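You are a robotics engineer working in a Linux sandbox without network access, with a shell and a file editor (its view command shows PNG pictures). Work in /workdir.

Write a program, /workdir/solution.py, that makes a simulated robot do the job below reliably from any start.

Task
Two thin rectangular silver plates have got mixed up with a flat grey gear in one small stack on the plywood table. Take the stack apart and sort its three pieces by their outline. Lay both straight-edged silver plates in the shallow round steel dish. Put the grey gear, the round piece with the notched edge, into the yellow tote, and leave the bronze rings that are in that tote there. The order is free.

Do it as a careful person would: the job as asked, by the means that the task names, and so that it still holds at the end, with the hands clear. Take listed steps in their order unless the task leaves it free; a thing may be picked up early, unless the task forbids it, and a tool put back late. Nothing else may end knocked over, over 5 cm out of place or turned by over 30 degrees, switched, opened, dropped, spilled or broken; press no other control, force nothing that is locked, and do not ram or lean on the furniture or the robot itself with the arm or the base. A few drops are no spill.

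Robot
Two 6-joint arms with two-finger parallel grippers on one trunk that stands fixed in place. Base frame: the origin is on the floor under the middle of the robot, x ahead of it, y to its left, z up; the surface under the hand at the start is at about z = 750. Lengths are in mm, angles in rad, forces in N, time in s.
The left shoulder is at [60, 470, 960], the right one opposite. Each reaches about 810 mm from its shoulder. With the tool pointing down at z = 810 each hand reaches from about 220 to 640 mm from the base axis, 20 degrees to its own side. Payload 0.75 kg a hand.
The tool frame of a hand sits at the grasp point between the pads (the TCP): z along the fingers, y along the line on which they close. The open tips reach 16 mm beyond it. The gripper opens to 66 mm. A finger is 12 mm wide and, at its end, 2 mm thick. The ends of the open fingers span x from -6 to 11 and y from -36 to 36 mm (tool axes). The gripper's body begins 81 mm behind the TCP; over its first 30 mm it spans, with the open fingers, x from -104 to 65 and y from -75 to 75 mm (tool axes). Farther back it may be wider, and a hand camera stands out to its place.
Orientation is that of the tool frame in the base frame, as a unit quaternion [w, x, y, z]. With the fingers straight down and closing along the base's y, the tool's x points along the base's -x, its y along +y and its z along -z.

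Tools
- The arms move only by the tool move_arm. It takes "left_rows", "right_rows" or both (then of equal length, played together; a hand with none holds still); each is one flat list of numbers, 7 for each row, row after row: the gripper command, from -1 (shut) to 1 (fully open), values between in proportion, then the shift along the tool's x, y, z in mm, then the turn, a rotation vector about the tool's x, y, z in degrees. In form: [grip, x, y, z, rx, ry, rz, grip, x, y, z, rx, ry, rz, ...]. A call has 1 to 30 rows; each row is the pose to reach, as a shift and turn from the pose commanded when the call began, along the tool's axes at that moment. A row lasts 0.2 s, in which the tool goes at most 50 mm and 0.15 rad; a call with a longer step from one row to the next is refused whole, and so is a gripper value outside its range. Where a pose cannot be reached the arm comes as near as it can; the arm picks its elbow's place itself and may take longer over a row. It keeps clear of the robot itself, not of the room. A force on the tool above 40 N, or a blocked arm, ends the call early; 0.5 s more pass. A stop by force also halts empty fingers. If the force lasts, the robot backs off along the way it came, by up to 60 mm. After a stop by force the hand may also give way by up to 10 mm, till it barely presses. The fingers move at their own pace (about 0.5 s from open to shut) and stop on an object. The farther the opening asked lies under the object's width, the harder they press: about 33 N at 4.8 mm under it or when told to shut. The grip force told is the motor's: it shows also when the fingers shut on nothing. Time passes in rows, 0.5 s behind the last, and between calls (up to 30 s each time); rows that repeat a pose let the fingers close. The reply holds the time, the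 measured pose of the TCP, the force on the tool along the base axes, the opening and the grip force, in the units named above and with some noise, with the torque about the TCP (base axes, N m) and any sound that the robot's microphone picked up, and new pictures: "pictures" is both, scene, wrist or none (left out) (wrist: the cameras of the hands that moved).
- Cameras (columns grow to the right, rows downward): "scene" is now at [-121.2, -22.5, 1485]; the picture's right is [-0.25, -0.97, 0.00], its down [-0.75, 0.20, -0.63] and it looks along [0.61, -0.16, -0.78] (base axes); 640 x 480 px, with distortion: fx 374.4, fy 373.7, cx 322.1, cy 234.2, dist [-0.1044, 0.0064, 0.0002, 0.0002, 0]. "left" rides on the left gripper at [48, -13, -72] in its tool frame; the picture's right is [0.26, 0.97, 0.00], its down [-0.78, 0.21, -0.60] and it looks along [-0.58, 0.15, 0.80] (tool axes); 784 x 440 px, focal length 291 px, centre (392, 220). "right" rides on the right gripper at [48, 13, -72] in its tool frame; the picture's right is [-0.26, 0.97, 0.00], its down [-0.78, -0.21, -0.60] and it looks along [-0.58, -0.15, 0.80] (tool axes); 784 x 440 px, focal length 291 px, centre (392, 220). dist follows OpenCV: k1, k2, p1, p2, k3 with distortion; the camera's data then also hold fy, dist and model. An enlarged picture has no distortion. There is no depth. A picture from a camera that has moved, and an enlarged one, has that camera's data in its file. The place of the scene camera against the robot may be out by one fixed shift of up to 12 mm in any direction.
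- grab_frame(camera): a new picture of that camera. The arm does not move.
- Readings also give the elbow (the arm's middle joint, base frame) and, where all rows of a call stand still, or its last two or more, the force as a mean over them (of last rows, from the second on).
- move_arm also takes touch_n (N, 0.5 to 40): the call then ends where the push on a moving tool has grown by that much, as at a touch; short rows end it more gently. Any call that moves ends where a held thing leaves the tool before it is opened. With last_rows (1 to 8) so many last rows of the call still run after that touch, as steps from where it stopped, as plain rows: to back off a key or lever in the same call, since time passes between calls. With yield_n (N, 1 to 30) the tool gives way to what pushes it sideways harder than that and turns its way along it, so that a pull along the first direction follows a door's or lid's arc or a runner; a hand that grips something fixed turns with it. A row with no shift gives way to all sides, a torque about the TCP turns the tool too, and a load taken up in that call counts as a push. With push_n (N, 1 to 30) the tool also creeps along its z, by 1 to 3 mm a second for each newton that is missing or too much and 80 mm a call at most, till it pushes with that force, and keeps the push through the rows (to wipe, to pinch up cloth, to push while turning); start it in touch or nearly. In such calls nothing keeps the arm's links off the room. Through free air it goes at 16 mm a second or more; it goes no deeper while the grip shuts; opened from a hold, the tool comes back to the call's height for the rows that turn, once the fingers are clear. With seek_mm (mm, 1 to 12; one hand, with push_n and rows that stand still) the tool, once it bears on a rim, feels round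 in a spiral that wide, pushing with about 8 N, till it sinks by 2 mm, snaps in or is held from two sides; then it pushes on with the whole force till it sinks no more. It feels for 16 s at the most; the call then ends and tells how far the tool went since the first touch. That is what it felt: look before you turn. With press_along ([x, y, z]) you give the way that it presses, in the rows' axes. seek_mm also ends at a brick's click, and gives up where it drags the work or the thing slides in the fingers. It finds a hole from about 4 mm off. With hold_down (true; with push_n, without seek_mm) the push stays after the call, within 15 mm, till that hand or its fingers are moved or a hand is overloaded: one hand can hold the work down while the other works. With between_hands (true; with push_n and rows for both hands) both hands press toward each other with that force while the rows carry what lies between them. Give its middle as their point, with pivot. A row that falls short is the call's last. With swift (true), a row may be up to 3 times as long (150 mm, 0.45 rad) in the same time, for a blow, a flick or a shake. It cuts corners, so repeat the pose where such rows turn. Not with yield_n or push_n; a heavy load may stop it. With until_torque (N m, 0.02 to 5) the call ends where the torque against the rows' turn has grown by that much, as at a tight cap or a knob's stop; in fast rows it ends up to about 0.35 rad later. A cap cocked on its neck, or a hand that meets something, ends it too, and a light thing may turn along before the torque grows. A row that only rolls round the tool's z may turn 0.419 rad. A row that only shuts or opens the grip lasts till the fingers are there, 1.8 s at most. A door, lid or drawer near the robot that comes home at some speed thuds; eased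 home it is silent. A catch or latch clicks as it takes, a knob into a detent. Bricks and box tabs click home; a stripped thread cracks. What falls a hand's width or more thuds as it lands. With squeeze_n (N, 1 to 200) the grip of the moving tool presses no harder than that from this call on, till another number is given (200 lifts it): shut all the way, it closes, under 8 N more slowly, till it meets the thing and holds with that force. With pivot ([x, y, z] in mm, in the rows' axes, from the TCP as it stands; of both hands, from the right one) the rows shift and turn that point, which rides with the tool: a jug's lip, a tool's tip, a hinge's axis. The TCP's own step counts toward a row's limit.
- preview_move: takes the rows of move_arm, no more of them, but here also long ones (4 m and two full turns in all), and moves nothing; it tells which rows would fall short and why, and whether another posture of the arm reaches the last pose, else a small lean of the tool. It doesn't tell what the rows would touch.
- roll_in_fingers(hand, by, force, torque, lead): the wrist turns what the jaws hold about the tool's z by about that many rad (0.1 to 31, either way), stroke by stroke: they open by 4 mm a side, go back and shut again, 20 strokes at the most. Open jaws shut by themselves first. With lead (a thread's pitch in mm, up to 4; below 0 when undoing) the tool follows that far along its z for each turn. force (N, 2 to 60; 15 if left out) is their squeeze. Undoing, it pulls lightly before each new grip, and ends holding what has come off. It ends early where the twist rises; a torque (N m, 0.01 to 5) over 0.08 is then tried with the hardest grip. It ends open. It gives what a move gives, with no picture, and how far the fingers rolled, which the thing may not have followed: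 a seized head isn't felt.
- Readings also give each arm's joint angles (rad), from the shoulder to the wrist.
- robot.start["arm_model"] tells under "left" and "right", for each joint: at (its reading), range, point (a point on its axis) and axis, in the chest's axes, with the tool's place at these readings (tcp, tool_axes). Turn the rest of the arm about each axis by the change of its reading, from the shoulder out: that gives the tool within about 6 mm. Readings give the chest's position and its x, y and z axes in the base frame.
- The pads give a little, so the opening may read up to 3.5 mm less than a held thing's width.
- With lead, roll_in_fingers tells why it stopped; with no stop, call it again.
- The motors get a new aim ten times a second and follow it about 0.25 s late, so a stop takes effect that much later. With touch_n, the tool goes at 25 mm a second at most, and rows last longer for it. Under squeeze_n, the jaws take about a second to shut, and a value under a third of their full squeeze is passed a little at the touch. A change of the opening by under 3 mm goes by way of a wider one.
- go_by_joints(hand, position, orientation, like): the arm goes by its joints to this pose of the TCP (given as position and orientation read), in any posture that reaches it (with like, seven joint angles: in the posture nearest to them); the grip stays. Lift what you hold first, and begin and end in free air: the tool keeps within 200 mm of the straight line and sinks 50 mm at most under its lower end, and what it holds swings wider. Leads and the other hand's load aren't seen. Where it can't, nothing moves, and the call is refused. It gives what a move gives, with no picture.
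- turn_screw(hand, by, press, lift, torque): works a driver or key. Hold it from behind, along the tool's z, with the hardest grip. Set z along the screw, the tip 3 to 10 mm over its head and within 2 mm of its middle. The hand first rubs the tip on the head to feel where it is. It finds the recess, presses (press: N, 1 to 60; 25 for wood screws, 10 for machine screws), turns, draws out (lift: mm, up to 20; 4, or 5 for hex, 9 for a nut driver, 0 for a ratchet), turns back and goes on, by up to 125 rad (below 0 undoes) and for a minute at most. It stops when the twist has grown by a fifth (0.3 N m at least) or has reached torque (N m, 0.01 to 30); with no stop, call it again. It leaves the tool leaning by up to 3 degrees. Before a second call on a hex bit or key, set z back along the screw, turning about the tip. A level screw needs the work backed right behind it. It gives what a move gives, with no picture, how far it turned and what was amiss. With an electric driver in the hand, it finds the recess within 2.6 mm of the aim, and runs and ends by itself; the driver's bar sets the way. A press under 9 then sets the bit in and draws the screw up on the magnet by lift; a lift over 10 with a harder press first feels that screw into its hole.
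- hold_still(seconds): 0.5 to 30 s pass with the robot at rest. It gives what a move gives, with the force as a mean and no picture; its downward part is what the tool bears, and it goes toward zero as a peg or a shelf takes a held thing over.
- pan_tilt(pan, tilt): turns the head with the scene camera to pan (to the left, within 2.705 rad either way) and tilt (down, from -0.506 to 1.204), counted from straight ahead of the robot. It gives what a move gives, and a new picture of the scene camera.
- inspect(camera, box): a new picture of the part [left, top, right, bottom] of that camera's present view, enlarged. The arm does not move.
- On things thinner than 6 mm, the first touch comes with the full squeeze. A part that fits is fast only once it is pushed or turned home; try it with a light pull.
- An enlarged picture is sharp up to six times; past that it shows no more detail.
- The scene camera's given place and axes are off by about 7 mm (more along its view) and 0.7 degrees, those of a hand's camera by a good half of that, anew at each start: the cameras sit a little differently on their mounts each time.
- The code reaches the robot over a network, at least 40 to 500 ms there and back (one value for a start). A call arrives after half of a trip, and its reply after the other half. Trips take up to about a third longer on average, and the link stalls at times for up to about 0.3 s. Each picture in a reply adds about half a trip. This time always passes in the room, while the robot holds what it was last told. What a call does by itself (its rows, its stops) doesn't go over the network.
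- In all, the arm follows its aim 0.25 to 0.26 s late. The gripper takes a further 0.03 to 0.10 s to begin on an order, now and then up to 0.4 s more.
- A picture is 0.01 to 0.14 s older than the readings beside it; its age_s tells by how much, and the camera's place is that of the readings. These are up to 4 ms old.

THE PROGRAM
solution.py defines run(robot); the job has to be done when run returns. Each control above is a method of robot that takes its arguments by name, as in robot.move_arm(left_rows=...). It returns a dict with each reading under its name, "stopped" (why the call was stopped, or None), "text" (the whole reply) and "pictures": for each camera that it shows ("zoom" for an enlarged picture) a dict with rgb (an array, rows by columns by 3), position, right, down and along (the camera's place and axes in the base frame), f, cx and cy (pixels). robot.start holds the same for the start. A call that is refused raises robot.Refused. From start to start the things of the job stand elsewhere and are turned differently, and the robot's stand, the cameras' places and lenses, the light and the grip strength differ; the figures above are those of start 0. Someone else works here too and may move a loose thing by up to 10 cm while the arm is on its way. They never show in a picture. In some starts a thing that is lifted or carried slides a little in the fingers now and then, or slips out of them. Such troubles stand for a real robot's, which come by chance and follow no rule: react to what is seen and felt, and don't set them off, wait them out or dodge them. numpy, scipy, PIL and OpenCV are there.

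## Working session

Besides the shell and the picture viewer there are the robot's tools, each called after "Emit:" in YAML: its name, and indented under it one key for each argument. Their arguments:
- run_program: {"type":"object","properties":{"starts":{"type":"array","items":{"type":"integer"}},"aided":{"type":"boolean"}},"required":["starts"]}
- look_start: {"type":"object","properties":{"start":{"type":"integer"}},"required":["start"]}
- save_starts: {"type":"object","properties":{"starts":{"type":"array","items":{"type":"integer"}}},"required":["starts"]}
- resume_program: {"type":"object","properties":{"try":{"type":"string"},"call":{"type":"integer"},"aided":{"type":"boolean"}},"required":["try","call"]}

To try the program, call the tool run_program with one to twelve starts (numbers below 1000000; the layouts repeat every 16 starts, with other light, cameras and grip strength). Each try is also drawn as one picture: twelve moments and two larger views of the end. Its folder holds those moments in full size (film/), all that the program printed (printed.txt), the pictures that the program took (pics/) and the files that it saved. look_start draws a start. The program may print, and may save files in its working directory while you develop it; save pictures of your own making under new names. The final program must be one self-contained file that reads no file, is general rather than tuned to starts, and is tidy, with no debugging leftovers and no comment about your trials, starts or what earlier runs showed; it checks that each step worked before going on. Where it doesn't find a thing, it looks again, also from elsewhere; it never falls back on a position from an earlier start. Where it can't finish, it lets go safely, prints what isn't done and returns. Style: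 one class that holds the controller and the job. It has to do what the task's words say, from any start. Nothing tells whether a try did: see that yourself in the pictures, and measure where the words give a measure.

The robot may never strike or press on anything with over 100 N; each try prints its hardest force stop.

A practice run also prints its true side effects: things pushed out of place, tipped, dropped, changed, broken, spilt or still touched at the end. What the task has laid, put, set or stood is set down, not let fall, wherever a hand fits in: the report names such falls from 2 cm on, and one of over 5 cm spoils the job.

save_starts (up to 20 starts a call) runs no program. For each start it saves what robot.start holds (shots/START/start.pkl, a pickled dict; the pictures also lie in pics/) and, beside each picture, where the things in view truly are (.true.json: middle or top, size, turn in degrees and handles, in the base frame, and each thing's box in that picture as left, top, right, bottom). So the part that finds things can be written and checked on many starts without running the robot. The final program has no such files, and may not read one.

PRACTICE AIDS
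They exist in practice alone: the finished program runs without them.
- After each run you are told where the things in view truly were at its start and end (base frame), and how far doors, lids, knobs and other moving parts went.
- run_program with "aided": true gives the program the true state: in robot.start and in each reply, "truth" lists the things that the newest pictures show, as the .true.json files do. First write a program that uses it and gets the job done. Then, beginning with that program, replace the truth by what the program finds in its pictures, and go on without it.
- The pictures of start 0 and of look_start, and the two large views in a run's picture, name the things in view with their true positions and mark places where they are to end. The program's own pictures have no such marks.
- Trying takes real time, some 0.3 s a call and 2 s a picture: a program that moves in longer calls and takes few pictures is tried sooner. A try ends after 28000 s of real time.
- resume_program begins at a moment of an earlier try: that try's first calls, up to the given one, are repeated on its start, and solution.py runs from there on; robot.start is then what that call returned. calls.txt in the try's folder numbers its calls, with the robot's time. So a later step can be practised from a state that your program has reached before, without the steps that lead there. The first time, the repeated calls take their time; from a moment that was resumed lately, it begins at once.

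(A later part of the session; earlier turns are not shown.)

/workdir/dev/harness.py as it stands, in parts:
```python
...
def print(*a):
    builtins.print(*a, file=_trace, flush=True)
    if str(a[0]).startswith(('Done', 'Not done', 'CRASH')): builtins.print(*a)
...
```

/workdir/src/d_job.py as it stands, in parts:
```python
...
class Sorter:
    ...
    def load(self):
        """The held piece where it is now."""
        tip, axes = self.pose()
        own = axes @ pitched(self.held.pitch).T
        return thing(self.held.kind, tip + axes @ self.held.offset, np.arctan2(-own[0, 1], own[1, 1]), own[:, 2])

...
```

```bash
cd /workdir && sed -n 315,485p src/d_job.py
```

```text
        """A picture of the table and the two containers in it; the head turns till both are found."""
        for pan in (0.0, 0.3, -0.3):
            reply = self.robot.pan_tilt(pan=pan, tilt=0.9)
            self.note(reply)
            self.head = view_of(reply["pictures"]["scene"])
            view = self.close_up("scene", np.array([540.0, 0.0, TABLE]), 340)
            guesses = [thing(kind, [450, 0, TABLE + SHAPES[kind][3]]) for kind in HOLLOWS]
            found = [fit_container(view, guess, 400) for guess in guesses]
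            if all(found):
                for container, guess in zip(found, guesses):
                    container.top = at_height(view, container.top, guess.top[2])
                return view, found
        raise RuntimeError("the dish and the tote are not both in view")

    def survey(self):
        """Parks the arms and maps the table afresh with the scene camera."""
        for arm in self.arms:
            self.take_up(arm)
            self.park()
        view, containers = self.overview()
        deck = thing("deck", [DECK_EDGE - SHAPES["deck"][0], 0, TABLE + SHAPES["deck"][3]])
        self.things, self.origin = [deck, *containers], np.zeros(3)
        grid = level_grid([450, 0, TABLE + 8], 450, 3)
        area, bare = table_area(view, grid)
        for container in containers:
            middle = np.r_[container.top[:2], floor_of(container) + 8]
            close = self.close_up("scene", middle, SPANS[container.kind] + 35)
            self.remember(sure(self.scene_pieces(close, middle, SPANS[container.kind])))
            self.remember(find_rings(close, container) if container.kind == "tote" else [])
            area &= np.min([outside(container, at_height(view, grid, z)) for z in (TABLE, container.top[2])], 0) > 6
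        free = ndi.distance_transform_edt(area & bare) * 3 > 50
        self.bare_spots = grid[::3, ::3][free[::3, ::3]] - 8 * UP
        blobs, count = ndi.label(ndi.binary_opening(area & ~bare, iterations=2))
        for points in (grid[blobs == k + 1] for k in range(count)):
            middle = (points.min(0) + points.max(0)) / 2 + 6 * UP
            half = np.clip(apart(points, middle).max(), 25, 90)
            pieces = self.scene_pieces(self.close_up("scene", middle, half + 40), middle, half)
            self.remember(pieces)
            if not pieces and len(points) > 90:
                self.things.append(thing("other", np.r_[middle[:2], TABLE + SHAPES["other"][3]]))

    def displace(self, container, about, shift, swing):
        for item in [*self.within(container), container]:
            item.top, item.yaw = about + shift + spin(swing) @ (item.top - about), item.yaw + swing

    def track(self, view, container, half):
        """Finds a container again in the hand camera's view; tells how far it was off, or None if it is not seen."""
        before = container.top
        if container.kind == "dish" or self.pose()[0][2] > container.top[2]:
            found = fit_container(view, container, half)
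            if found is None:
                return None
            self.displace(container, before, (found.top - before) * [1, 1, 0], found.yaw - container.yaw)
        if container.kind == "tote":
            self.track_rings(view, container)
        return apart(container.top, before)

    def track_rings(self, view, tote):
        """Refines the tote's place and height by the rings in it, which show even where its walls are out of view."""
        rings, about = self.known("ring"), self.pose()[0]
        fit = fit_rings(view, tote, np.array([ring.top for ring in rings]), about) if len(rings) > 1 else None
        if fit:
            self.displace(tote, about, *fit)
        self.remember([new for new in find_rings(view, tote) if all(apart(new.top, old.top) > 27 for old in rings)])

    def look_into(self, container):
        """Measures a container and what is in it with the hand camera; returns as track does."""
        view = self.picture(self.arm.name)
        if self.held:
            piece = self.load()
            view = hide(view, piece.top + (hull_of(piece) - piece.top) * 1.1)
        off = self.track(view, container, 130)
        if off is not None:
            middle = np.r_[container.top[:2], floor_of(container) + 8]
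            self.remember(sure(find_pieces(view, [middle], SPANS[container.kind])))
        return off

    def lookouts(self, kinds):
        """Places at which to look for lost pieces, each with a turn and a pitch of the hand; the likeliest come first.

        Pitched looks show what lies under a rim.
        """
        falls, yaws = [self.fallen[kind] for kind in kinds if kind in self.fallen], (0.0, 1.4, -1.4)
        spots = falls + [item.top - self.origin for item in self.known("other")]
        likely = [(place, 0.0, 0.0) for place in spots]
        likely += [(place, yaw, -0.3) for place in spots for yaw in yaws
                   if any(-25 < outside(item, place + self.origin) < 40 for item in self.known(*HOLLOWS))]
        likely += [(item.top - self.origin, yaw, 0.0) for item in self.known(*HOLLOWS) for yaw in yaws]
        likely += [(np.array([DECK_EDGE + 25, y, TABLE]), 0.0, 0.0) for y in range(-160, 161, 80)]
        grid = [(np.array([x, y, TABLE]), 0.0, 0.0) for x in (250, 360, 470, 580) for y in range(-300, 301, 120)]
        ranks = [weight * apart(falls or [self.head["eye"]], place).min() + 60 * (abs(yaw) + abs(pitch))
                 for group, weight in ((likely, 0.3), (grid, 1.0)) for place, yaw, pitch in group]
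        return [(likely + grid)[k] for k in np.argsort(ranks)]

    def search(self, kinds):
        """Looks over the table with the hand cameras till a piece of these kinds turns up."""
        for place, yaw, pitch in self.lookouts(kinds):
            self.take_up(min(self.arms, key=lambda arm: apart(place, arm.shoulder)))
            arm, middle = self.arm, np.r_[(place + self.origin)[:2], TABLE + 12]
            lean = leaning(arm, middle, min(lean_needed(arm, middle), 0.6))
            axes = lean @ spin(heading(arm, middle) + yaw) @ pitched(pitch)
            self.move(within_reach(arm, middle - 135 * axes[:, 2] + 25 * axes[:, 0], axes), axes)
            self.remember([piece for piece in sure(self.hand_pieces(middle, 85)) if piece.kind in kinds])
            if self.candidates() or not any(map(self.missing, kinds)):
                return

    # ---- picking

    def pose_cost(self, arm, piece, tips, axes):
        """The cost of hand poses at a piece: for strain, a poor view, an earlier failure and a change of plan."""
        eyes = tips + axes @ (arm.eye - 3 * TIP)
        cost = strain(arm, tips, axes) + screening(self.known(*HOLLOWS), eyes, piece.top) + mirroring(piece, eyes)
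        for failure in self.failures_at(piece):
            cost += 8 * np.exp(-unlike(tips, axes, *failure) / 1.5)
        if arm is self.arm and not arm.parked:
            cost += np.minimum(unlike(tips, axes, *self.pose()), 2 if self.pose()[0][2] > HOVER - 15 else 6)
        return cost

    def plan_grasp(self, arm, piece):
        """The best way for this arm to grip the piece, with an eye to reaching its container afterwards."""
        if piece.kind == "plate":
            yaws, backs, openings = [0, np.pi], [25, 12, 0], np.array([52, 45])
        else:
            yaws, backs, openings = np.arange(24) * np.pi / 12, [0], np.array([OPEN, 57, 52])
        yaw, back, size, pitch = combinations(yaws, backs, range(len(openings)), np.radians(np.arange(-30, 36, 5)))
        frames = axes_of(piece) @ turns(np.outer(yaw, UP))
        axes = frames @ pitched(pitch)
        depth = GRIP_DEPTHS[piece.kind] - 5 * np.abs(np.sin(pitch))
        tips = piece.top - back[:, None] * frames[..., 0] - depth[:, None] * frames[..., 2]
        fingers = np.array([gripper_points([opening, WIDTHS[piece.kind][1] - 2]) for opening in openings])
        points = tips[:, None] + fingers[size] @ axes.transpose(0, 2, 1)
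        ground, lowest = self.ground(piece.top), hull_of(piece)[:, 2].min()
        ground = lowest if lowest < ground + 6 else ground
        short = np.maximum(ground - 1.5 - points[..., 2].min(1), 0) / piece.up[2]
        tips, points = tips + short[:, None] * piece.up, points + short[:, None, None] * piece.up
        others = [item for item in self.things if item is not piece]
        beyond = np.maximum(lean_needed(arm, self.home(piece.kind).top) - back / HAND_LENGTH - pitch, 0)
        cost = (self.pose_cost(arm, piece, tips, axes) + crowding(others, points, 15) + (pitch / 0.26) ** 2
                + 0.1 * short ** 2 + np.minimum(beyond / 0.15, 5) ** 2 + 0.3 * (openings[0] - openings[size])
                + 0.1 * (backs[0] - back))
        k = cost.argmin()
        return SimpleNamespace(cost=cost[k], tip=tips[k], axes=axes[k], opening=openings[size[k]], pitch=pitch[k],
                               depth=depth[k] - short[k], room=clearance(self.known(*WALLS), points[k]))

    def plan_slide(self, piece):
        """The best way to set the shut fingertips well onto the piece and draw it away from what crowds it."""
        arm, others, ways = self.arm, [item for item in self.things if item is not piece], circle(24)
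        gaps = [outside(item, piece.top + SLIDE * ways) - 20 * (item.kind in WALLS) for item in others]
        way, leans = ways[np.min(gaps, 0).argmax()], np.radians([0, 10, 20, 30])
        shift, yaw, lean, away = combinations([-4, 0, 4, 8, 14, 20], np.arange(12) * np.pi / 6, leans, leans)
        tips = piece.top + np.outer(shift, way)
        axes = turns(np.outer(away, np.cross(UP, way))) @ leaning(arm, tips, lean) @ turns(np.outer(yaw, UP)) @ DOWN
        fingers = gripper_points([0])
        points = tips[:, None] + fingers @ axes.transpose(0, 2, 1)
        lift = (piece.top[2] - points[..., 2].min(1))[:, None] * UP
        tips, points = tips + lift, points + lift[:, None]
        brink = outside(piece, points[:, fingers[:, 2] == 0]).max(1)
        cost = (self.pose_cost(arm, piece, tips, axes) + strain(arm, tips + SLIDE * way, axes) / 2
                + crowding(others, points, 3) + 12 * np.exp(brink / 4) + (lean ** 2 + away ** 2) / 0.4 ** 2)
        k = cost.argmin()
        return SimpleNamespace(cost=cost[k], tip=tips[k], axes=axes[k], opening=0, way=way)

    def plan_pick(self, piece):
        """A grasp, or a slide for a piece on the table that lies too near a wall to be gripped and lifted."""
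        grasp = self.plan_grasp(self.arm, piece)
        caught = any(under_rim(container, piece) for container in self.known(*HOLLOWS))
        if self.ground(piece.top) == TABLE and (caught or grasp.room < (6 if self.failures_at(piece) else 0)):
            return self.plan_slide(piece)
        return grasp

    def sight_piece(self, guess, first):
```

```bash
cd /workdir && cat dev/offl.py dev/harness.py dev/rec.py dev/chaos2.py; cat /tmp/sheet.py; cat /tmp/ed.py | head -20; ls runs | tail -20; cat dev/tr.sh
```

```text
"""Offline replay: ns = prog(); replay(ns, run) after hooking ns['Sorter']."""
import glob,pickle,sys,numpy as np,cv2,builtins
def prog(src='/workdir/src'):
    s=''.join(open(f).read() for f in sorted(glob.glob(src+'/[a-d]_*.py')))+open('/workdir/dev/rec.py').read()
    ns={}; exec(compile(s,'sol','exec'),ns); return ns
class End(BaseException): pass
class Dead:
    Refused=KeyError
    def __getattr__(s,n): raise End()
def replay(ns,run,n=10**6):
    r=ns['Replay'](Dead(),run,n); s=ns['Sorter'](r)
    try: s.sort()
    except End: pass
    except AssertionError as e: print('diverged',run,e)
    return s


# ======== development harness
import builtins
_trace = open('trace.txt', 'w')
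def print(*a):
    builtins.print(*a, file=_trace, flush=True)
    if str(a[0]).startswith(('Done', 'Not done', 'CRASH')): builtins.print(*a)
def _instrument():
    np.set_printoptions(precision=1, suppress=True, linewidth=220)
    def short(x):
        if isinstance(x, SimpleNamespace):
            if hasattr(x, 'shoulder'): return x.name
            if hasattr(x, 'top'): return f"<{x.kind} {x.top} y{np.degrees(x.yaw):.0f} t{np.degrees(np.arccos(min(x.up[2],1))):.0f} s{x.score:.2f}>"
            if hasattr(x, 'cost'):
                a = x.axes
                return f"<plan c{x.cost:.1f} {x.tip} y{np.degrees(np.arctan2(-a[0,1],a[1,1])):.0f} t{np.degrees(np.arccos(min(-a[2,2],1))):.0f} " + " ".join(f"{k}={float(getattr(x,k)):.2f}" for k in ('opening','back','pitch','room') if hasattr(x,k)) + ">"
        if isinstance(x, dict): return 'view'
        if isinstance(x, (list, tuple)): return '[' + ', '.join(map(short, x)) + ']'
        if isinstance(x, np.ndarray): return str(x) if x.ndim == 1 else 'A'
        if isinstance(x, float): return f'{x:.1f}'
        return str(x)
    depth = [0]; stack = []
    def wrapm(name, after=None, quiet=False):
        f = getattr(Sorter, name)
        def g(self, *a, **k):
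            depth[0] += 1; stack.append(name); a0 = short(a)
            try: r = f(self, *a, **k)
            finally: depth[0] -= 1; stack.pop()
            extra = after(self, a, r) if after else ''
            if not quiet: print(f"{self.state['time']:6.1f} #{len(self.robot.log)} {name} {a0} -> {short(r)} {extra}")
            return r
        setattr(Sorter, name, g)
    def keep(self, a, v):
        self.robot.views.append((([s for s in stack if s != 'close_up'] or ['-'])[-1], {k: v[k] for k in ('rgb', 'f', 'centre', 'eye', 'axes')}, len(self.robot.log)))
    wrapm('picture', keep, True)
    wrapm('move', lambda s, a, r: f"err {s.pose()[0]-a[0]} F {s.state[s.arm.name+'_contact_force']} o {s.opening()}")
    wrapm('feel_down', lambda s, a, r: f"tip {s.pose()[0]} F {s.state[s.arm.name+'_contact_force']}")
    wrapm('jaws', lambda s, a, r: f"o {s.opening()}")
    wrapm('survey', lambda s, a, r: short([t for t in s.things if t.kind not in ('deck', 'ring')]) + f" rings {len(s.known('ring'))} laid {[len(v) for v in s.laid.values()]}")
    wrapm('calibrate', lambda s, a, r: f"{s.arm.mount_shift} {s.arm.calibrated}")
    wrapm('sight_piece', lambda s, a, r: f"droop {np.degrees(turn_of(s.arm.droop))} all {short(s.known('plate','gear'))}")
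    wrapm('measure_load', lambda s, a, r: f"{s.held.offset} {np.degrees(s.held.pitch):.0f}")
    wrapm('look_into', lambda s, a, r: short(a[0]) + short([t for t in s.within(a[0]) if t.kind != 'ring']) + f" rings {len(s.known('ring'))}")
    for n in ('hand_pieces', 'plan_grasp', 'plan_placing', 'regain', 'search', 'track_neighbours', 'put_on_table', 'overview', 'slide_clear', 'plan_slide'): wrapm(n)
    if hasattr(Sorter, 'dev_hook'): Sorter.dev_hook()


def run(robot):
    import traceback
    _instrument()
    now = dict(robot.start)
    robot = Replay(robot, *REPLAY) if REPLAY else Recorder(robot)
    robot.views = []
    try:
        sorter = Sorter(robot)
        if REPLAY and REPLAY[1] == 0: sorter.state.update(now)
        sorter.sort()
    except Exception: print('CRASH', traceback.format_exc())
    finally: robot.save(robot.views)


def _pack(rgb): return cv2.imencode('.jpg', rgb[..., ::-1], [cv2.IMWRITE_JPEG_QUALITY, 96, cv2.IMWRITE_JPEG_SAMPLING_FACTOR, cv2.IMWRITE_JPEG_SAMPLING_FACTOR_444])[1].tobytes()
def _unpack(b): return np.ascontiguousarray(cv2.imdecode(np.frombuffer(b, np.uint8), 1)[..., ::-1]) if isinstance(b, bytes) else b


class Recorder:
    def __init__(s, robot):
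        s.robot = robot; s.start = robot.start; s.Refused = robot.Refused; s.log = []
    def __getattr__(s, name):
        def call(**kw):
            r = getattr(s.robot, name)(**kw); s.log.append((name, kw, r)); return r
        return call
    def save(s, views):
        import pickle
        done = {}
        def pack(v):
            if id(v['rgb']) not in done: done[id(v['rgb'])] = _pack(v['rgb'])
            return {**v, 'rgb': done[id(v['rgb'])]}
        log = [(n, kw, {**r, 'pictures': {k: pack(p) for k, p in (r.get('pictures') or {}).items()}}) for n, kw, r in s.log]
        pickle.dump((s.start, log, [(t, pack(v), n) for t, v, n in views]), open('log.pkl', 'wb'))


class Replay(Recorder):
    """Feeds the first n logged replies of an earlier try to the program, then goes on with the real robot."""
    def __init__(s, robot, run, n):
        import pickle
        s.robot = robot; s.Refused = getattr(robot, 'Refused', ValueError); s.log = []
        s.start, old, _ = pickle.load(open(run if run.endswith('.pkl') else f'/workdir/runs/{run}/log.pkl', 'rb')); s.old = old[:n]
    def __getattr__(s, name):
        def call(**kw):
            if len(s.log) < len(s.old):
                e = s.old[len(s.log)]; assert e[0] == name, (len(s.log), e[0], name)
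                r = {**e[2], 'pictures': {k: {**p, 'rgb': _unpack(p['rgb'])} for k, p in e[2]['pictures'].items()}}
            else: r = getattr(s.robot, name)(**kw)
            s.log.append((name, kw, r)); return r
        return call


ROUNDS = 28
def _hook():
    carry = Sorter.carry_to
    def carry_to(self, plan, back=0.0):
        if not hasattr(self, 'drops'):
            self.drops = {'plate': 0, 'gear': 0}; self.rng = np.random.default_rng(int(abs(self.state['left_position'][0] * 1000 + self.head['eye'][0] * 77)) + 5)
        kind = self.held.kind; home = self.home(kind); tip, axes = self.pose()
        if self.drops[kind] >= (2 if kind == 'plate' else 1) or outside(home, tip) < 0 or outside(home, plan.tip) > 0: return carry(self, plan, back)
        self.drops[kind] += 1
        want = self.rng.uniform(8, 26) if kind == 'plate' else self.rng.uniform(20, 34); move = self.move; calls = []
        def cut(t, a, speed=25.0, learn=True):
            if speed != 10 or abs(t[2] - self.pose()[0][2]) > 15: return move(t, a, speed, learn)
            t0, a0 = self.pose(); w = turn_of(a @ a0.T)
            for u in np.linspace(0, 1, 60):
                tt, aa = t0 + u * (t - t0), turn(w * u) @ a0
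                if outside(home, tt + aa @ self.held.offset) < want: break
            if kind == 'plate':
                g = np.array([outside(home, tt + aa @ self.held.offset + d) for d in np.eye(3)[:2]]) - outside(home, tt + aa @ self.held.offset)
                now = np.arctan2(-aa[0, 1], aa[1, 1]); w = wrap(2 * (np.arctan2(g[1], g[0]) + np.pi / 2 + self.rng.normal(0, 0.2) - now)) / 2
                c = tt + aa @ self.held.offset; ab = spin(w) @ aa; tb = c - ab @ self.held.offset
                if strain(self.arm, tb, ab) < IMPOSSIBLE: tt, aa = tb, ab
            move(tt, aa, speed); self.jaws(self.opening() + 14, 2); self.jaws(0, 4)
        self.move = cut
        try: carry(self, plan, back)
        finally:
            del self.move
            self.robot.hold_still(seconds=1.0); self.picture('scene'); T = self.robot.log[-1][2].get('truth') or []; T = T['things'] if isinstance(T, dict) else T
            print('DROP', kind, f'want {want:.0f} #{len(self.robot.log)}', [(t['centre'], t['tilt'], t['yaw']) for t in T if t['name'] == ('lot plate' if kind == 'plate' else 'spur gear')], [t['centre'] for t in T if t['name'] == ('steel parts dish' if kind == 'plate' else 'odd parts tote')])
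    Sorter.carry_to = carry_to
Sorter.dev_hook = staticmethod(_hook)
import pickle,cv2,numpy as np,sys
run=sys.argv[1]; calls=[int(a) for a in sys.argv[2:]]
s,log,views=pickle.load(open(f'/workdir/runs/{run}/log.pkl','rb'))
ims=[]
for t,v,n in views:
    if n in calls:
        i=cv2.imdecode(np.frombuffer(v['rgb'],np.uint8),1); i=cv2.resize(i,(int(i.shape[1]*260/i.shape[0]),260)); cv2.putText(i,f'{n} {t}',(4,14),0,0.5,(0,255,0)); ims.append(i)
rows=[np.hstack(ims[k:k+4]) for k in range(0,len(ims),4)]; w=max(r.shape[1] for r in rows)
cv2.imwrite('/workdir/m0.png',np.vstack([np.pad(r,((0,0),(0,w-r.shape[1]),(0,0))) for r in rows]))
import re
def sub(path, old, new):
    s=open(path).read(); assert s.count(old)==1,(path,old,s.count(old)); open(path,'w').write(s.replace(old,new))
A,B,C,D=['/workdir/src/'+n for n in ('a_head.py','b_geom.py','c_vis.py','d_job.py')]
sub(A,'''SURE = {"plate": 0.68, "gear": 0.35}
FULL = {"plate": 1.0, "gear": 0.72}
''','''SURE = {"plate": 0.68, "gear": 0.45}
''')
sub(B,'(stretch > 592)','(stretch > 590)')
sub(B,'np.sqrt(590 ** 2','np.sqrt(583 ** 2')
sub(C,'''    return pieces


# ---- finding the containers''','''    return pieces


def margin(piece):
    """How much better a piece fits its picture than a reflection or a label would."""
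    return piece.score - SURE[piece.kind]

057_start228
057_start229
057_start230
057_start231
058_start221
059_start221
060_start221
061_start221
062_start221
064_start221
065_start221
066_start221
067_start0
067_start13
067_start14
067_start3
067_start4
067_start5
067_start7
067_start9
#!/bin/bash
# tr.sh run [from] [to]
grep -av ' move \| jaws \|plan_grasp\|overview\|plan_placing\|regain\|calibrate\|track_n\|feel_down\|measure_load\|hand_pieces' /workdir/runs/$1/trace.txt | sed 's/<dish[^>]*>, <tote[^>]*>, //; s/, <other[^>]*>//g; s/droop.* all/all/; s/  */ /g' | cut -c1-${W:-230} | sed -n "${2:-1},${3:-\$}p"
```

```bash
cd /workdir && grep -an "DROP gear" runs/067_start5/trace.txt; n=$(grep -an "DROP gear" runs/067_start5/trace.txt | head -1 | cut -d: -f1); sed -n "$n,$((n+45))p" runs/067_start5/trace.txt | cut -c1-260
```

```text
93:DROP gear want 25 #77 [([343.0, -95.0, 772.0], 90, 15.0)] [[566.0, -89.0, 775.0]]
DROP gear want 25 #77 [([343.0, -95.0, 772.0], 90, 15.0)] [[566.0, -89.0, 775.0]]
Trying again: the gear slipped out of the fingers
 152.6 #79 regain [] -> None 
 154.9 #80 move [[465.5 -71.5 850. ], A, 10.0] -> None err [0.2 0.7 3.2] F [-1.7, -2.2, -9.1] o 6.2
 159.9 #81 move [[ 250.  -423.  1035.2], A, 35] -> None err [-3.7 -0.1  7.4] F [11.6, 4.8, 4.8] o 65.9
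 161.3 #83 overview [] -> [view, [<dish [457.9 153.3 792. ] y0 t0 s0.87>, <tote [570.1 -73.7 800. ] y-52 t0 s1.21>]] 
 161.3 #89 survey [] -> None [<dish [457.9 153.3 792. ] y0 t0 s0.87>, <tote [570.1 -73.7 800. ] y-52 t0 s1.21>, <plate [279.6  61.6 764. ] y1 t0 s1.00>, <plate [349.2  86.7 764. ] y141 t0 s1.00>, <other [559.5 304.5 795. ] y0 t0 s1.00>] rings 6 laid [0, 0]
 161.3 #89 plan_grasp [left, <plate [279.6  61.6 764. ] y1 t0 s1.00>] -> <plan c0.5 [254.6  61.3 754.5] y1 t0 opening=52.00 pitch=0.00 room=21.50> 
 161.3 #89 plan_grasp [right, <plate [279.6  61.6 764. ] y1 t0 s1.00>] -> <plan c19.6 [254.6  61.3 755.8] y1 t15 opening=52.00 pitch=0.26 room=2.67> 
 161.3 #89 plan_grasp [left, <plate [289.  59. 764.] y1 t0 s1.00>] -> <plan c0.5 [264.   58.8 754.5] y1 t0 opening=52.00 pitch=0.00 room=21.50> 
 171.7 #90 move [[264.   58.8 840. ], A, 30] -> None err [-0.  -0.3 -2.6] F [-7.1, 16.5, -0.7] o 65.9
 171.7 #91 hand_pieces [[289.  59. 764.], 45, [<plate [289.  59. 764.] y1 t0 s1.00>]] -> [<plate [296.6  60.5 752. ] y1 t0 s1.00>] 
 171.7 #91 sight_piece [<plate [289.  59. 764.] y1 t0 s1.00>, True] -> <plate [296.7  60.2 752.1] y1 t0 s1.00> droop [-1.5 -2.2 -0. ] all [<plate [359.7  84.4 764. ] y141 t0 s1.00>, <plate [296.7  60.2 752.1] y1 t0 s1.00>]
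 171.7 #91 track_neighbours [<plate [296.7  60.2 752.1] y1 t0 s1.00>] -> None 
 171.7 #91 plan_grasp [left, <plate [296.7  60.2 752.1] y1 t0 s1.00>] -> <plan c1.9 [271.8  59.7 745.6] y1 t0 opening=52.00 pitch=0.00 room=15.06> 
 175.7 #92 move [[271.8  59.7 788.6], A, 8] -> None err [-0.3 -1.2 -1.1] F [0.3, -4.3, 5.5] o 52.0
 175.7 #93 hand_pieces [[296.7  60.2 752.1], 20, [<plate [296.7  60.2 752.1] y1 t0 s1.00>]] -> [] 
Trying again: the plate is not where it was
 179.5 #94 move [[271.5  58.4 850. ], A, 10.0] -> None err [-1.1  1.  -4.8] F [-1.6, 1.9, -8.2] o 52.0
 184.1 #95 move [[ 250.   423.  1035.2], A, 35] -> None err [-3.   1.3  3.8] F [2.0, 0.5, -7.1] o 66.0
 185.4 #97 overview [] -> [view, [<dish [457.8 153.2 792. ] y0 t0 s0.87>, <tote [570.  -73.7 800. ] y-52 t0 s1.21>]] 
 185.4 #103 survey [] -> None [<dish [457.8 153.2 792. ] y0 t0 s0.87>, <tote [570.  -73.7 800. ] y-52 t0 s1.21>, <plate [233.5  38.1 764. ] y0 t0 s0.93>, <plate [349.2  86.7 764. ] y141 t0 s1.00>, <other [559.5 304.5 795. ] y0 t0 s1.00>] rings 6 laid [0, 0]
 185.4 #103 plan_grasp [left, <plate [349.2  86.7 764. ] y141 t0 s1.00>] -> <plan c0.5 [329.7 102.3 754.9] y-39 t5 opening=52.00 pitch=0.09 room=8.95> 
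 185.4 #103 plan_grasp [right, <plate [349.2  86.7 764. ] y141 t0 s1.00>] -> <plan c235.0 [368.8  71.2 756.6] y141 t25 opening=52.00 pitch=0.44 room=-0.90> 
 185.4 #103 plan_grasp [left, <plate [359.7  84.4 764. ] y141 t0 s1.00>] -> <plan c0.4 [340.1  99.9 754.9] y-39 t5 opening=52.00 pitch=0.09 room=8.95> 
 196.4 #104 move [[334.3 104.6 840. ], A, 30] -> None err [-0.6 -0.9 -0.8] F [-8.9, 12.7, 1.3] o 66.0
 196.4 #105 hand_pieces [[359.7  84.4 764. ], 45, [<plate [359.7  84.4 764. ] y141 t0 s1.00>]] -> [<plate [365.2  81.2 751.8] y142 t1 s1.00>] 
 196.4 #105 sight_piece [<plate [359.7  84.4 764. ] y141 t0 s1.00>, True] -> <plate [364.7  83.2 751.2] y142 t0 s1.00> droop [-1.  -0.9  0. ] all [<plate [240.5  33.  764. ] y0 t0 s0.93>, <plate [364.7  83.2 751.2] y142 t0 s1.00>]
 196.4 #106 track_neighbours [<plate [364.7  83.2 751.2] y142 t0 s1.00>] -> None 
 196.4 #106 plan_grasp [left, <plate [364.7  83.2 751.2] y142 t0 s1.00>] -> <plan c5.6 [344.9  98.5 746.4] y-38 t20 opening=52.00 pitch=0.35 room=5.40> 
 201.2 #107 move [[317.9 119.3 840. ], A, 8] -> None err [-1.2  0.1 -2.6] F [8.7, -12.9, -4.1] o 66.0
 201.2 #108 hand_pieces [[364.7  83.2 751.2], 20, [<plate [364.7  83.2 751.2] y142 t0 s1.00>]] -> [<plate [367.2  83.8 749.5] y143 t0 s1.00>] 
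 201.2 #108 sight_piece [<plate [364.7  83.2 751.2] y142 t0 s1.00>, False] -> <plate [367.1  83.9 749.4] y143 t0 s1.00> droop [-1.  -0.8  0. ] all [<plate [242.8  33.7 764. ] y0 t0 s0.93>, <plate [367.1  83.9 749.4] y143 t0 s1.00>]
 201.2 #109 track_neighbours [<plate [367.1  83.9 749.4] y143 t0 s1.00>] -> None 
 201.2 #109 plan_grasp [left, <plate [367.1  83.9 749.4] y143 t0 s1.00>] -> <plan c3.7 [347.2  99.1 744.6] y-37 t20 opening=52.00 pitch=0.35 room=5.93> 
 205.7 #110 move [[335.5 108.  785. ], A, 8] -> None err [-2.2 -1.6  1.7] F [-7.1, 10.8, 4.2] o 51.8
 205.7 #111 hand_pieces [[367.1  83.9 749.4], 20, [<plate [367.1  83.9 749.4] y143 t0 s1.00>]] -> [<plate [367.3  83.2 750.8] y142 t0 s1.00>] 
 205.7 #111 sight_piece [<plate [367.1  83.9 749.4] y143 t0 s1.00>, False] -> <plate [367.3  83.2 750.8] y142 t0 s1.00> droop [-1.  -0.8  0. ] all [<plate [243.  33. 764.] y0 t0 s0.93>, <plate [367.3  83.2 750.8] y142 t0 s1.00>]
 205.7 #111 plan_grasp [left, <plate [367.3  83.2 750.8] y142 t0 s1.00>] -> <plan c3.7 [347.5  98.4 746. ] y-38 t20 opening=52.00 pitch=0.35 room=5.63> 
 208.3 #112 move [[342.1 102.6 764.8], A, 8] -> None err [ 0.3 -0.9  0.5] F [-6.3, 9.8, 5.5] o 51.8
 208.3 #113 hand_pieces [[367.3  83.2 750.8], 20, [<plate [367.3  83.2 750.8] y142 t0 s1.00>]] -> [<plate [367.3  82.8 751.1] y142 t0 s0.97>] 
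 208.3 #113 sight_piece [<plate [367.3  83.2 750.8] y142 t0 s1.00>, False] -> <plate [367.3  82.8 751.2] y142 t0 s0.97> droop [-0.9 -0.8  0. ] all [<plate [243.   32.6 764. ] y0 t0 s0.93>, <plate [367.3  82.8 751.2] y142 t0 s0.97>]
 208.3 #113 plan_grasp [left, <plate [367.3  82.8 751.2] y142 t0 s0.97>] -> <plan c3.6 [347.5  98.  746.4] y-38 t20 opening=52.00 pitch=0.35 room=5.60> 
 211.0 #114 move [[347.5  98.  746.4], A, 5] -> None err [-1.2 -0.1  3.6] F [-11.2, 14.5, 12.5] o 52.3
 214.3 #116 jaws [0, 6] -> None o 35.1
 217.5 #117 move [[350.   97.8 779.7], A, 5] -> None err [-0.4 -1.4 -1.4] F [1.9, -1.1, -9.9] o 35.2
```

```bash
cd /workdir && n=$(grep -an "DROP gear" runs/067_start9/trace.txt | head -1 | cut -d: -f1); sed -n "$n,$((n+40))p" runs/067_start9/trace.txt | cut -c1-260
```

```text
DROP gear want 26 #54 [([281.0, -52.0, 772.0], 90, 50.0)] [[446.0, -87.0, 775.0]]
Trying again: the gear slipped out of the fingers
  96.1 #56 regain [] -> None 
  98.3 #57 move [[343.3  18.6 850. ], A, 10.0] -> None err [ 0.9 -1.2 -1.4] F [0.8, -2.2, -9.2] o 6.1
 102.3 #58 move [[ 250.  423. 1035.], A, 35] -> None err [-2.9  1.1  6. ] F [2.6, -2.8, -7.3] o 65.9
 103.4 #60 overview [] -> [view, [<dish [576.7 153.4 792. ] y0 t0 s0.64>, <tote [451.3 -93.3 800. ] y79 t0 s1.17>]] 
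 103.4 #66 survey [] -> None [<dish [576.7 153.4 792. ] y0 t0 s0.64>, <tote [451.3 -93.3 800. ] y79 t0 s1.17>, <plate [285.5  92.3 764. ] y0 t0 s1.00>, <plate [484.8 146.9 764. ] y100 t0 s0.98>, <other [562.5 334.5 795. ] y0 t0 s1.00>] rings 6 laid [0, 0]
 103.4 #66 plan_grasp [left, <plate [285.5  92.3 764. ] y0 t0 s1.00>] -> <plan c0.6 [260.5  92.2 754.9] y0 t5 opening=52.00 pitch=0.09 room=15.90> 
 103.4 #66 plan_grasp [right, <plate [285.5  92.3 764. ] y0 t0 s1.00>] -> <plan c32.4 [260.5  92.2 755.8] y0 t15 opening=52.00 pitch=0.26 room=2.67> 
 103.4 #66 plan_grasp [left, <plate [279.   90.9 764. ] y0 t0 s1.00>] -> <plan c0.6 [254.   90.8 754.9] y0 t5 opening=52.00 pitch=0.09 room=15.90> 
 112.4 #67 move [[246.6  90.7 840. ], A, 30] -> None err [ 1.2  0.5 -0.3] F [-4.0, 11.8, 3.5] o 65.9
 112.4 #68 hand_pieces [[279.   90.9 764. ], 45, [<plate [279.   90.9 764. ] y0 t0 s1.00>]] -> [<plate [287.7  90.5 756.8] y178 t1 s1.00>] 
 112.4 #68 sight_piece [<plate [279.   90.9 764. ] y0 t0 s1.00>, True] -> <plate [287.4  92.4 756.6] y178 t0 s1.00> droop [ 0.4  1.6 -0. ] all [<plate [482.6 146.1 764. ] y100 t0 s0.98>, <plate [287.4  92.4 756.6] y178 t0 s1.00>]
 112.4 #68 track_neighbours [<plate [287.4  92.4 756.6] y178 t0 s1.00>] -> None 
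 112.4 #68 plan_grasp [left, <plate [287.4  92.4 756.6] y178 t0 s1.00>] -> <plan c2.2 [262.4  93.4 750.6] y-2 t5 opening=52.00 pitch=0.09 room=11.54> 
 115.8 #69 move [[258.7  93.5 793.4], A, 8] -> None err [ 0.3 -0.  -0.1] F [1.4, -2.4, 5.8] o 51.9
 115.8 #70 hand_pieces [[287.4  92.4 756.6], 20, [<plate [287.4  92.4 756.6] y178 t0 s1.00>]] -> [] 
Trying again: the plate is not where it was
 118.9 #71 move [[259.   93.5 850. ], A, 10.0] -> None err [ 1.3  0.2 -0.8] F [0.1, -0.8, -9.7] o 51.9
 122.5 #72 move [[ 250.  423. 1035.], A, 35] -> None err [-2.6 -0.5  2.9] F [3.6, -3.2, -8.0] o 65.8
 123.7 #74 overview [] -> [view, [<dish [576.6 153.5 792. ] y-0 t0 s0.64>, <tote [451.3 -93.3 800. ] y79 t0 s1.17>]] 
 123.7 #80 survey [] -> None [<dish [576.6 153.5 792. ] y-0 t0 s0.64>, <tote [451.3 -93.3 800. ] y79 t0 s1.17>, <plate [269.3 149.4 764. ] y166 t0 s1.00>, <plate [484.8 146.9 764. ] y100 t0 s0.98>, <other [562.5 334.5 795. ] y0 t0 s1.00>] rings 6 laid [0, 0]
 123.7 #80 plan_grasp [left, <plate [269.3 149.4 764. ] y166 t0 s1.00>] -> <plan c0.6 [245.  155.4 754.9] y-14 t5 opening=52.00 pitch=0.09 room=10.61> 
 123.7 #80 plan_grasp [right, <plate [269.3 149.4 764. ] y166 t0 s1.00>] -> <plan c272.0 [245.  155.4 754.9] y-14 t5 opening=52.00 pitch=0.09 room=10.61> 
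 123.7 #80 plan_grasp [left, <plate [267.1 148.6 764. ] y166 t0 s1.00>] -> <plan c0.7 [242.8 154.5 754.5] y-14 t0 opening=52.00 pitch=0.00 room=15.12> 
 132.2 #81 move [[242.8 154.5 840. ], A, 30] -> None err [-1.4  0.8 -0.6] F [-4.0, 10.9, 2.6] o 65.8
 132.2 #82 hand_pieces [[267.1 148.6 764. ], 45, [<plate [267.1 148.6 764. ] y166 t0 s1.00>]] -> [<plate [273.1 150.3 756. ] y164 t0 s1.00>] 
 132.2 #82 sight_piece [<plate [267.1 148.6 764. ] y166 t0 s1.00>, True] -> <plate [273.  150.8 755.9] y164 t0 s1.00> droop [ 0.5  1.9 -0. ] all [<plate [484.2 146.7 764. ] y100 t0 s0.98>, <plate [273.  150.8 755.9] y164 t0 s1.00>]
 132.2 #82 track_neighbours [<plate [273.  150.8 755.9] y164 t0 s1.00>] -> None 
 132.2 #82 plan_grasp [left, <plate [273.  150.8 755.9] y164 t0 s1.00>] -> <plan c2.2 [249.  157.8 749.4] y-16 t0 opening=52.00 pitch=0.00 room=16.45> 
 135.2 #83 move [[249.  157.8 792.4], A, 8] -> None err [1.3 0.6 0.9] F [0.3, -0.2, 6.0] o 51.6
 135.2 #84 hand_pieces [[273.  150.8 755.9], 20, [<plate [273.  150.8 755.9] y164 t0 s1.00>]] -> [<plate [273.3 150.2 755.5] y164 t0 s1.00>] 
 135.2 #84 sight_piece [<plate [273.  150.8 755.9] y164 t0 s1.00>, False] -> <plate [273.2 150.1 755.5] y164 t0 s1.00> droop [ 0.3  1.9 -0. ] all [<plate [484.4 146.  764. ] y100 t0 s0.98>, <plate [273.2 150.1 755.5] y164 t0 s1.00>]
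 135.2 #84 plan_grasp [left, <plate [273.2 150.1 755.5] y164 t0 s1.00>] -> <plan c1.7 [249.2 157.1 749. ] y-16 t0 opening=52.00 pitch=0.00 room=15.96> 
 137.5 #85 move [[249.2 157.1 769. ], A, 8] -> None err [0.7 0.1 0.2] F [1.2, -0.9, 5.2] o 51.6
 137.5 #86 hand_pieces [[273.2 150.1 755.5], 20, [<plate [273.2 150.1 755.5] y164 t0 s1.00>]] -> [<plate [272.9 149.8 755.5] y164 t0 s1.00>] 
 137.5 #86 sight_piece [<plate [273.2 150.1 755.5] y164 t0 s1.00>, False] -> <plate [273.  149.8 755.5] y164 t0 s1.00> droop [ 0.4  1.9 -0. ] all [<plate [484.2 145.7 764. ] y100 t0 s0.98>, <plate [273.  149.8 755.5] y164 t0 s1.00>]
 137.5 #86 plan_grasp [left, <plate [273.  149.8 755.5] y164 t0 s1.00>] -> <plan c1.7 [249.  156.8 749. ] y-16 t0 opening=52.00 pitch=0.00 room=15.98> 
 140.0 #87 move [[249.  156.8 749. ], A, 5] -> None err [-0.3 -0.8  2.9] F [2.9, -3.0, 18.4] o 52.4
 143.0 #89 jaws [0, 6] -> None o 35.1
 146.0 #90 move [[249.3 158.4 781.5], A, 5] -> None err [-3.2  0.3 -2.2] F [0.0, -0.8, -12.2] o 34.8
```

```bash
cd /workdir && for r in 5 9; do n=$(grep -an "out of reach" runs/067_start$r/trace.txt | head -1 | cut -d: -f1); sed -n "$((n-20)),$((n+3))p" runs/067_start$r/trace.txt | cut -c1-200; echo; done
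```

```text
 420.1 #218 move [[ 219.4 -130.   897. ], A] -> None err [0.9 3.2 1. ] F [-7.3, -13.4, -1.0] o 65.9
 420.1 #219 hand_pieces [[ 230.  -107.4  762. ], 85] -> [] 
 425.6 #220 move [[ 250.  -423.  1035.2], A, 35] -> None err [-0.5  0.6  4.2] F [2.4, 1.1, -9.2] o 65.9
 430.0 #221 move [[213.2 102.  897. ], A] -> None err [-0.4 -0.2 -1.2] F [-4.5, 13.4, -0.8] o 66.1
 430.0 #222 hand_pieces [[222.8  78.9 762. ], 85] -> [] 
 435.7 #223 move [[ 250.   423.  1035.2], A, 35] -> None err [0.1 1.5 1. ] F [0.8, -1.2, -8.7] o 66.1
 439.9 #224 move [[ 217.1 -208.8  897. ], A] -> None err [ 0.1  0.9 -0.1] F [-5.8, -10.0, -0.2] o 65.9
 439.9 #225 hand_pieces [[ 230.  -187.4  762. ], 85] -> [] 
 445.5 #226 move [[ 250.  -423.  1035.2], A, 35] -> None err [-0.8 -1.5  4.2] F [-0.5, 2.0, -10.0] o 65.9
 449.7 #227 move [[211.2 181.  897. ], A] -> None err [-2.2 -0.4 -0.3] F [-4.1, 11.0, 0.8] o 66.1
 449.7 #228 hand_pieces [[222.8 158.9 762. ], 85] -> [] 
 455.1 #229 move [[ 250.   423.  1035.2], A, 35] -> None err [-1.  -0.2  0.9] F [1.2, -2.0, -9.4] o 66.1
 459.9 #230 move [[ 359.1 -106.7  897. ], A] -> None err [ 0.1  0.3 -5.2] F [-13.4, -16.7, -1.7] o 65.9
 459.9 #231 hand_pieces [[375.  -87.4 762. ], 85] -> [] 
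 466.3 #232 move [[ 250.  -423.  1035.2], A, 35] -> None err [-1.8  0.1 -0.1] F [9.9, 3.1, 2.5] o 65.9
 471.5 #233 move [[448.5  87.8 893. ], A] -> None err [-1.8  2.2 -3.7] F [-16.4, 16.4, -2.2] o 66.1
 471.5 #234 hand_pieces [[477.8  58.9 762. ], 85] -> [] 
 479.2 #235 move [[ 250.   423.  1035.2], A, 35] -> None err [ 1.1 -0.7  1.6] F [9.7, -5.4, 4.3] o 66.1
 484.6 #236 move [[469.5 -86.  898.3], A] -> None err [ 0.3 -1.  -4.8] F [-26.1, -20.0, -4.3] o 65.9
 484.6 #237 hand_pieces [[467.6 -67.  762. ], 85] -> [] 
Trying again: a pose is out of reach
 491.5 #238 move [[ 250.  -423.  1035.2], A, 35] -> None err [0.1 0.1 3.2] F [12.4, 3.7, 5.5] o 65.9
 492.8 #240 overview [] -> [view, [<dish [456.7 151.7 792. ] y-0 t0 s0.87>, <tote [570.  -73.7 800. ] y-52 t0 s1.21>]] 
 492.8 #244 survey [] -> None [<dish [456.7 151.7 792. ] y-0 t0 s0.87>, <tote [570.  -73.7 800. ] y-52 t0 s1.21>, <plate [463.4 164.4 771.5] y143 t0 s0.98>, <plate [434.6 127.2 771.5] y148 t0 s0.95>, 

 365.1 #211 move [[203.8 102.8 897. ], A] -> None err [ 0.5 -0.9  0.7] F [-5.2, 13.5, -1.0] o 66.0
 365.1 #212 hand_pieces [[212.9  79.5 762. ], 85] -> [] 
 368.1 #213 move [[343.2  79.7 897. ], A] -> None err [-0.2  1.4 -1.1] F [-11.7, 15.0, -1.6] o 66.0
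 368.1 #214 hand_pieces [[357.9  59.5 762. ], 85] -> [] 
 374.0 #215 move [[ 250.  423. 1035.], A, 35] -> None err [-1.4  1.3  3.4] F [3.5, -2.2, -8.7] o 66.0
 378.5 #216 move [[ 205.8 -103.2  897. ], A] -> None err [-0.7  3.2 -0.2] F [-3.3, -10.5, 0.4] o 66.1
 378.5 #217 hand_pieces [[215. -80. 762.], 85] -> [] 
 384.0 #218 move [[ 250. -423. 1035.], A, 35] -> None err [-1.  -0.8  2.6] F [2.0, 1.1, -8.3] o 66.1
 388.2 #219 move [[201.9 181.9 897. ], A] -> None err [0.4 0.6 0.1] F [-4.7, 10.8, 1.4] o 66.0
 388.2 #220 hand_pieces [[212.9 159.5 762. ], 85] -> [] 
 393.2 #221 move [[ 250.  423. 1035.], A, 35] -> None err [-0.1  0.   3.1] F [2.4, -2.7, -7.4] o 66.0
 397.4 #222 move [[ 203.8 -182.4  897. ], A] -> None err [-0.3 -0.4 -1.7] F [-3.5, -10.4, 0.4] o 66.1
 397.4 #223 hand_pieces [[ 215. -160.  762.], 85] -> [] 
 400.6 #224 move [[345.2 -80.2 897. ], A] -> None err [ 0.5  0.4 -0.9] F [-11.8, -15.4, -2.5] o 66.1
 400.6 #225 hand_pieces [[360. -60. 762.], 85] -> [<plate [386.9 -47.6 781.5] y78 t20 s0.59>] 
 407.2 #226 move [[ 250. -423. 1035.], A, 35] -> None err [-0.7  0.5  1.8] F [1.5, 1.9, -8.0] o 66.1
 412.2 #227 move [[529.6 179.8 889.1], A] -> None err [-0.6 -0.8 -5.2] F [-16.8, 11.3, -1.7] o 66.0
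 412.2 #228 hand_pieces [[573.8 152.5 762. ], 85] -> [<plate [561.2 131.  766.1] y148 t1 s1.00>, <plate [588.1 169.6 765. ] y147 t2 s0.95>, <plate [565.5 152.9 798.2] y57 t5 s0.62>] 
 419.5 #229 move [[362.6  19.7 898.4], A] -> None err [-0.1  1.  -2.4] F [-16.4, 21.0, -2.8] o 66.0
 419.5 #230 hand_pieces [[347.8  13.5 762. ], 85] -> [] 
Trying again: a pose is out of reach
 425.9 #231 move [[ 250.  423. 1035.], A, 35] -> None err [-1.2  0.3  0.8] F [11.1, -4.5, 4.0] o 66.0
 427.0 #233 overview [] -> [view, [<dish [575.9 152.9 792. ] y0 t0 s0.69>, <tote [451.3 -93.3 800. ] y79 t0 s1.17>]] 
 427.0 #237 survey [] -> None [<dish [575.9 152.9 792. ] y0 t0 s0.69>, <tote [451.3 -93.3 800. ] y79 t0 s1.17>, <plate [560.5 131.3 771.5] y150 t0 s0.99>, <plate [584.7 170.8 771.5] y149 t0 s0.95>, <o
```

```bash
cd /workdir && python3 - <<'E'
import pickle
for r in ('067_start5','067_start9'):
    s,log,views=pickle.load(open(f'runs/{r}/log.pkl','rb'))
    print(r,len(log),[(t,n) for t,v,n in views if 50<n<110])
E
```

```text
067_start5 1062 [('overview', 56), ('survey', 57), ('survey', 58), ('survey', 59), ('survey', 60), ('survey', 61), ('hand_pieces', 63), ('hand_pieces', 65), ('hand_pieces', 67), ('measure_load', 71), ('-', 77), ('overview', 83), ('survey', 84), ('survey', 85), ('survey', 86), ('survey', 87), ('survey', 88), ('survey', 89), ('hand_pieces', 91), ('hand_pieces', 93), ('overview', 97), ('survey', 98), ('survey', 99), ('survey', 100), ('survey', 101), ('survey', 102), ('survey', 103), ('hand_pieces', 105), ('track_neighbours', 106), ('hand_pieces', 108), ('track_neighbours', 109)]
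067_start9 971 [('-', 54), ('overview', 60), ('survey', 61), ('survey', 62), ('survey', 63), ('survey', 64), ('survey', 65), ('survey', 66), ('hand_pieces', 68), ('hand_pieces', 70), ('overview', 74), ('survey', 75), ('survey', 76), ('survey', 77), ('survey', 78), ('survey', 79), ('survey', 80), ('hand_pieces', 82), ('hand_pieces', 84), ('hand_pieces', 86), ('measure_load', 91), ('-', 97), ('overview', 103), ('survey', 104), ('survey', 105), ('survey', 106), ('survey', 107), ('survey', 108), ('survey', 109)]
```

```bash
cd /workdir && python3 /tmp/sheet.py 067_start5 83 84 85 86 87 88 89 231 && cp m0.png m1.png && python3 /tmp/sheet.py 067_start9 60 61 62 63 64 65 66 217 && python3 - <<'E'
import pickle
for r in ('067_start5','067_start9'):
    s,log,views=pickle.load(open(f'runs/{r}/log.pkl','rb'))
    print(r,len(log),[(t,n) for t,v,n in views if 195<n<240])
E
```

```text
067_start5 1062 [('hand_pieces', 196), ('overview', 199), ('survey', 200), ('survey', 201), ('survey', 202), ('survey', 203), ('hand_pieces', 205), ('hand_pieces', 207), ('hand_pieces', 209), ('hand_pieces', 211), ('hand_pieces', 214), ('hand_pieces', 216), ('hand_pieces', 219), ('hand_pieces', 222), ('hand_pieces', 225), ('hand_pieces', 228), ('hand_pieces', 231), ('hand_pieces', 234), ('hand_pieces', 237)]
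067_start9 971 [('overview', 196), ('survey', 197), ('survey', 198), ('survey', 199), ('survey', 200), ('hand_pieces', 202), ('hand_pieces', 204), ('hand_pieces', 206), ('hand_pieces', 209), ('hand_pieces', 212), ('hand_pieces', 214), ('hand_pieces', 217), ('hand_pieces', 220), ('hand_pieces', 223), ('hand_pieces', 225), ('hand_pieces', 228), ('hand_pieces', 230), ('overview', 233), ('survey', 234), ('survey', 235), ('survey', 236), ('survey', 237), ('hand_pieces', 239)]
```

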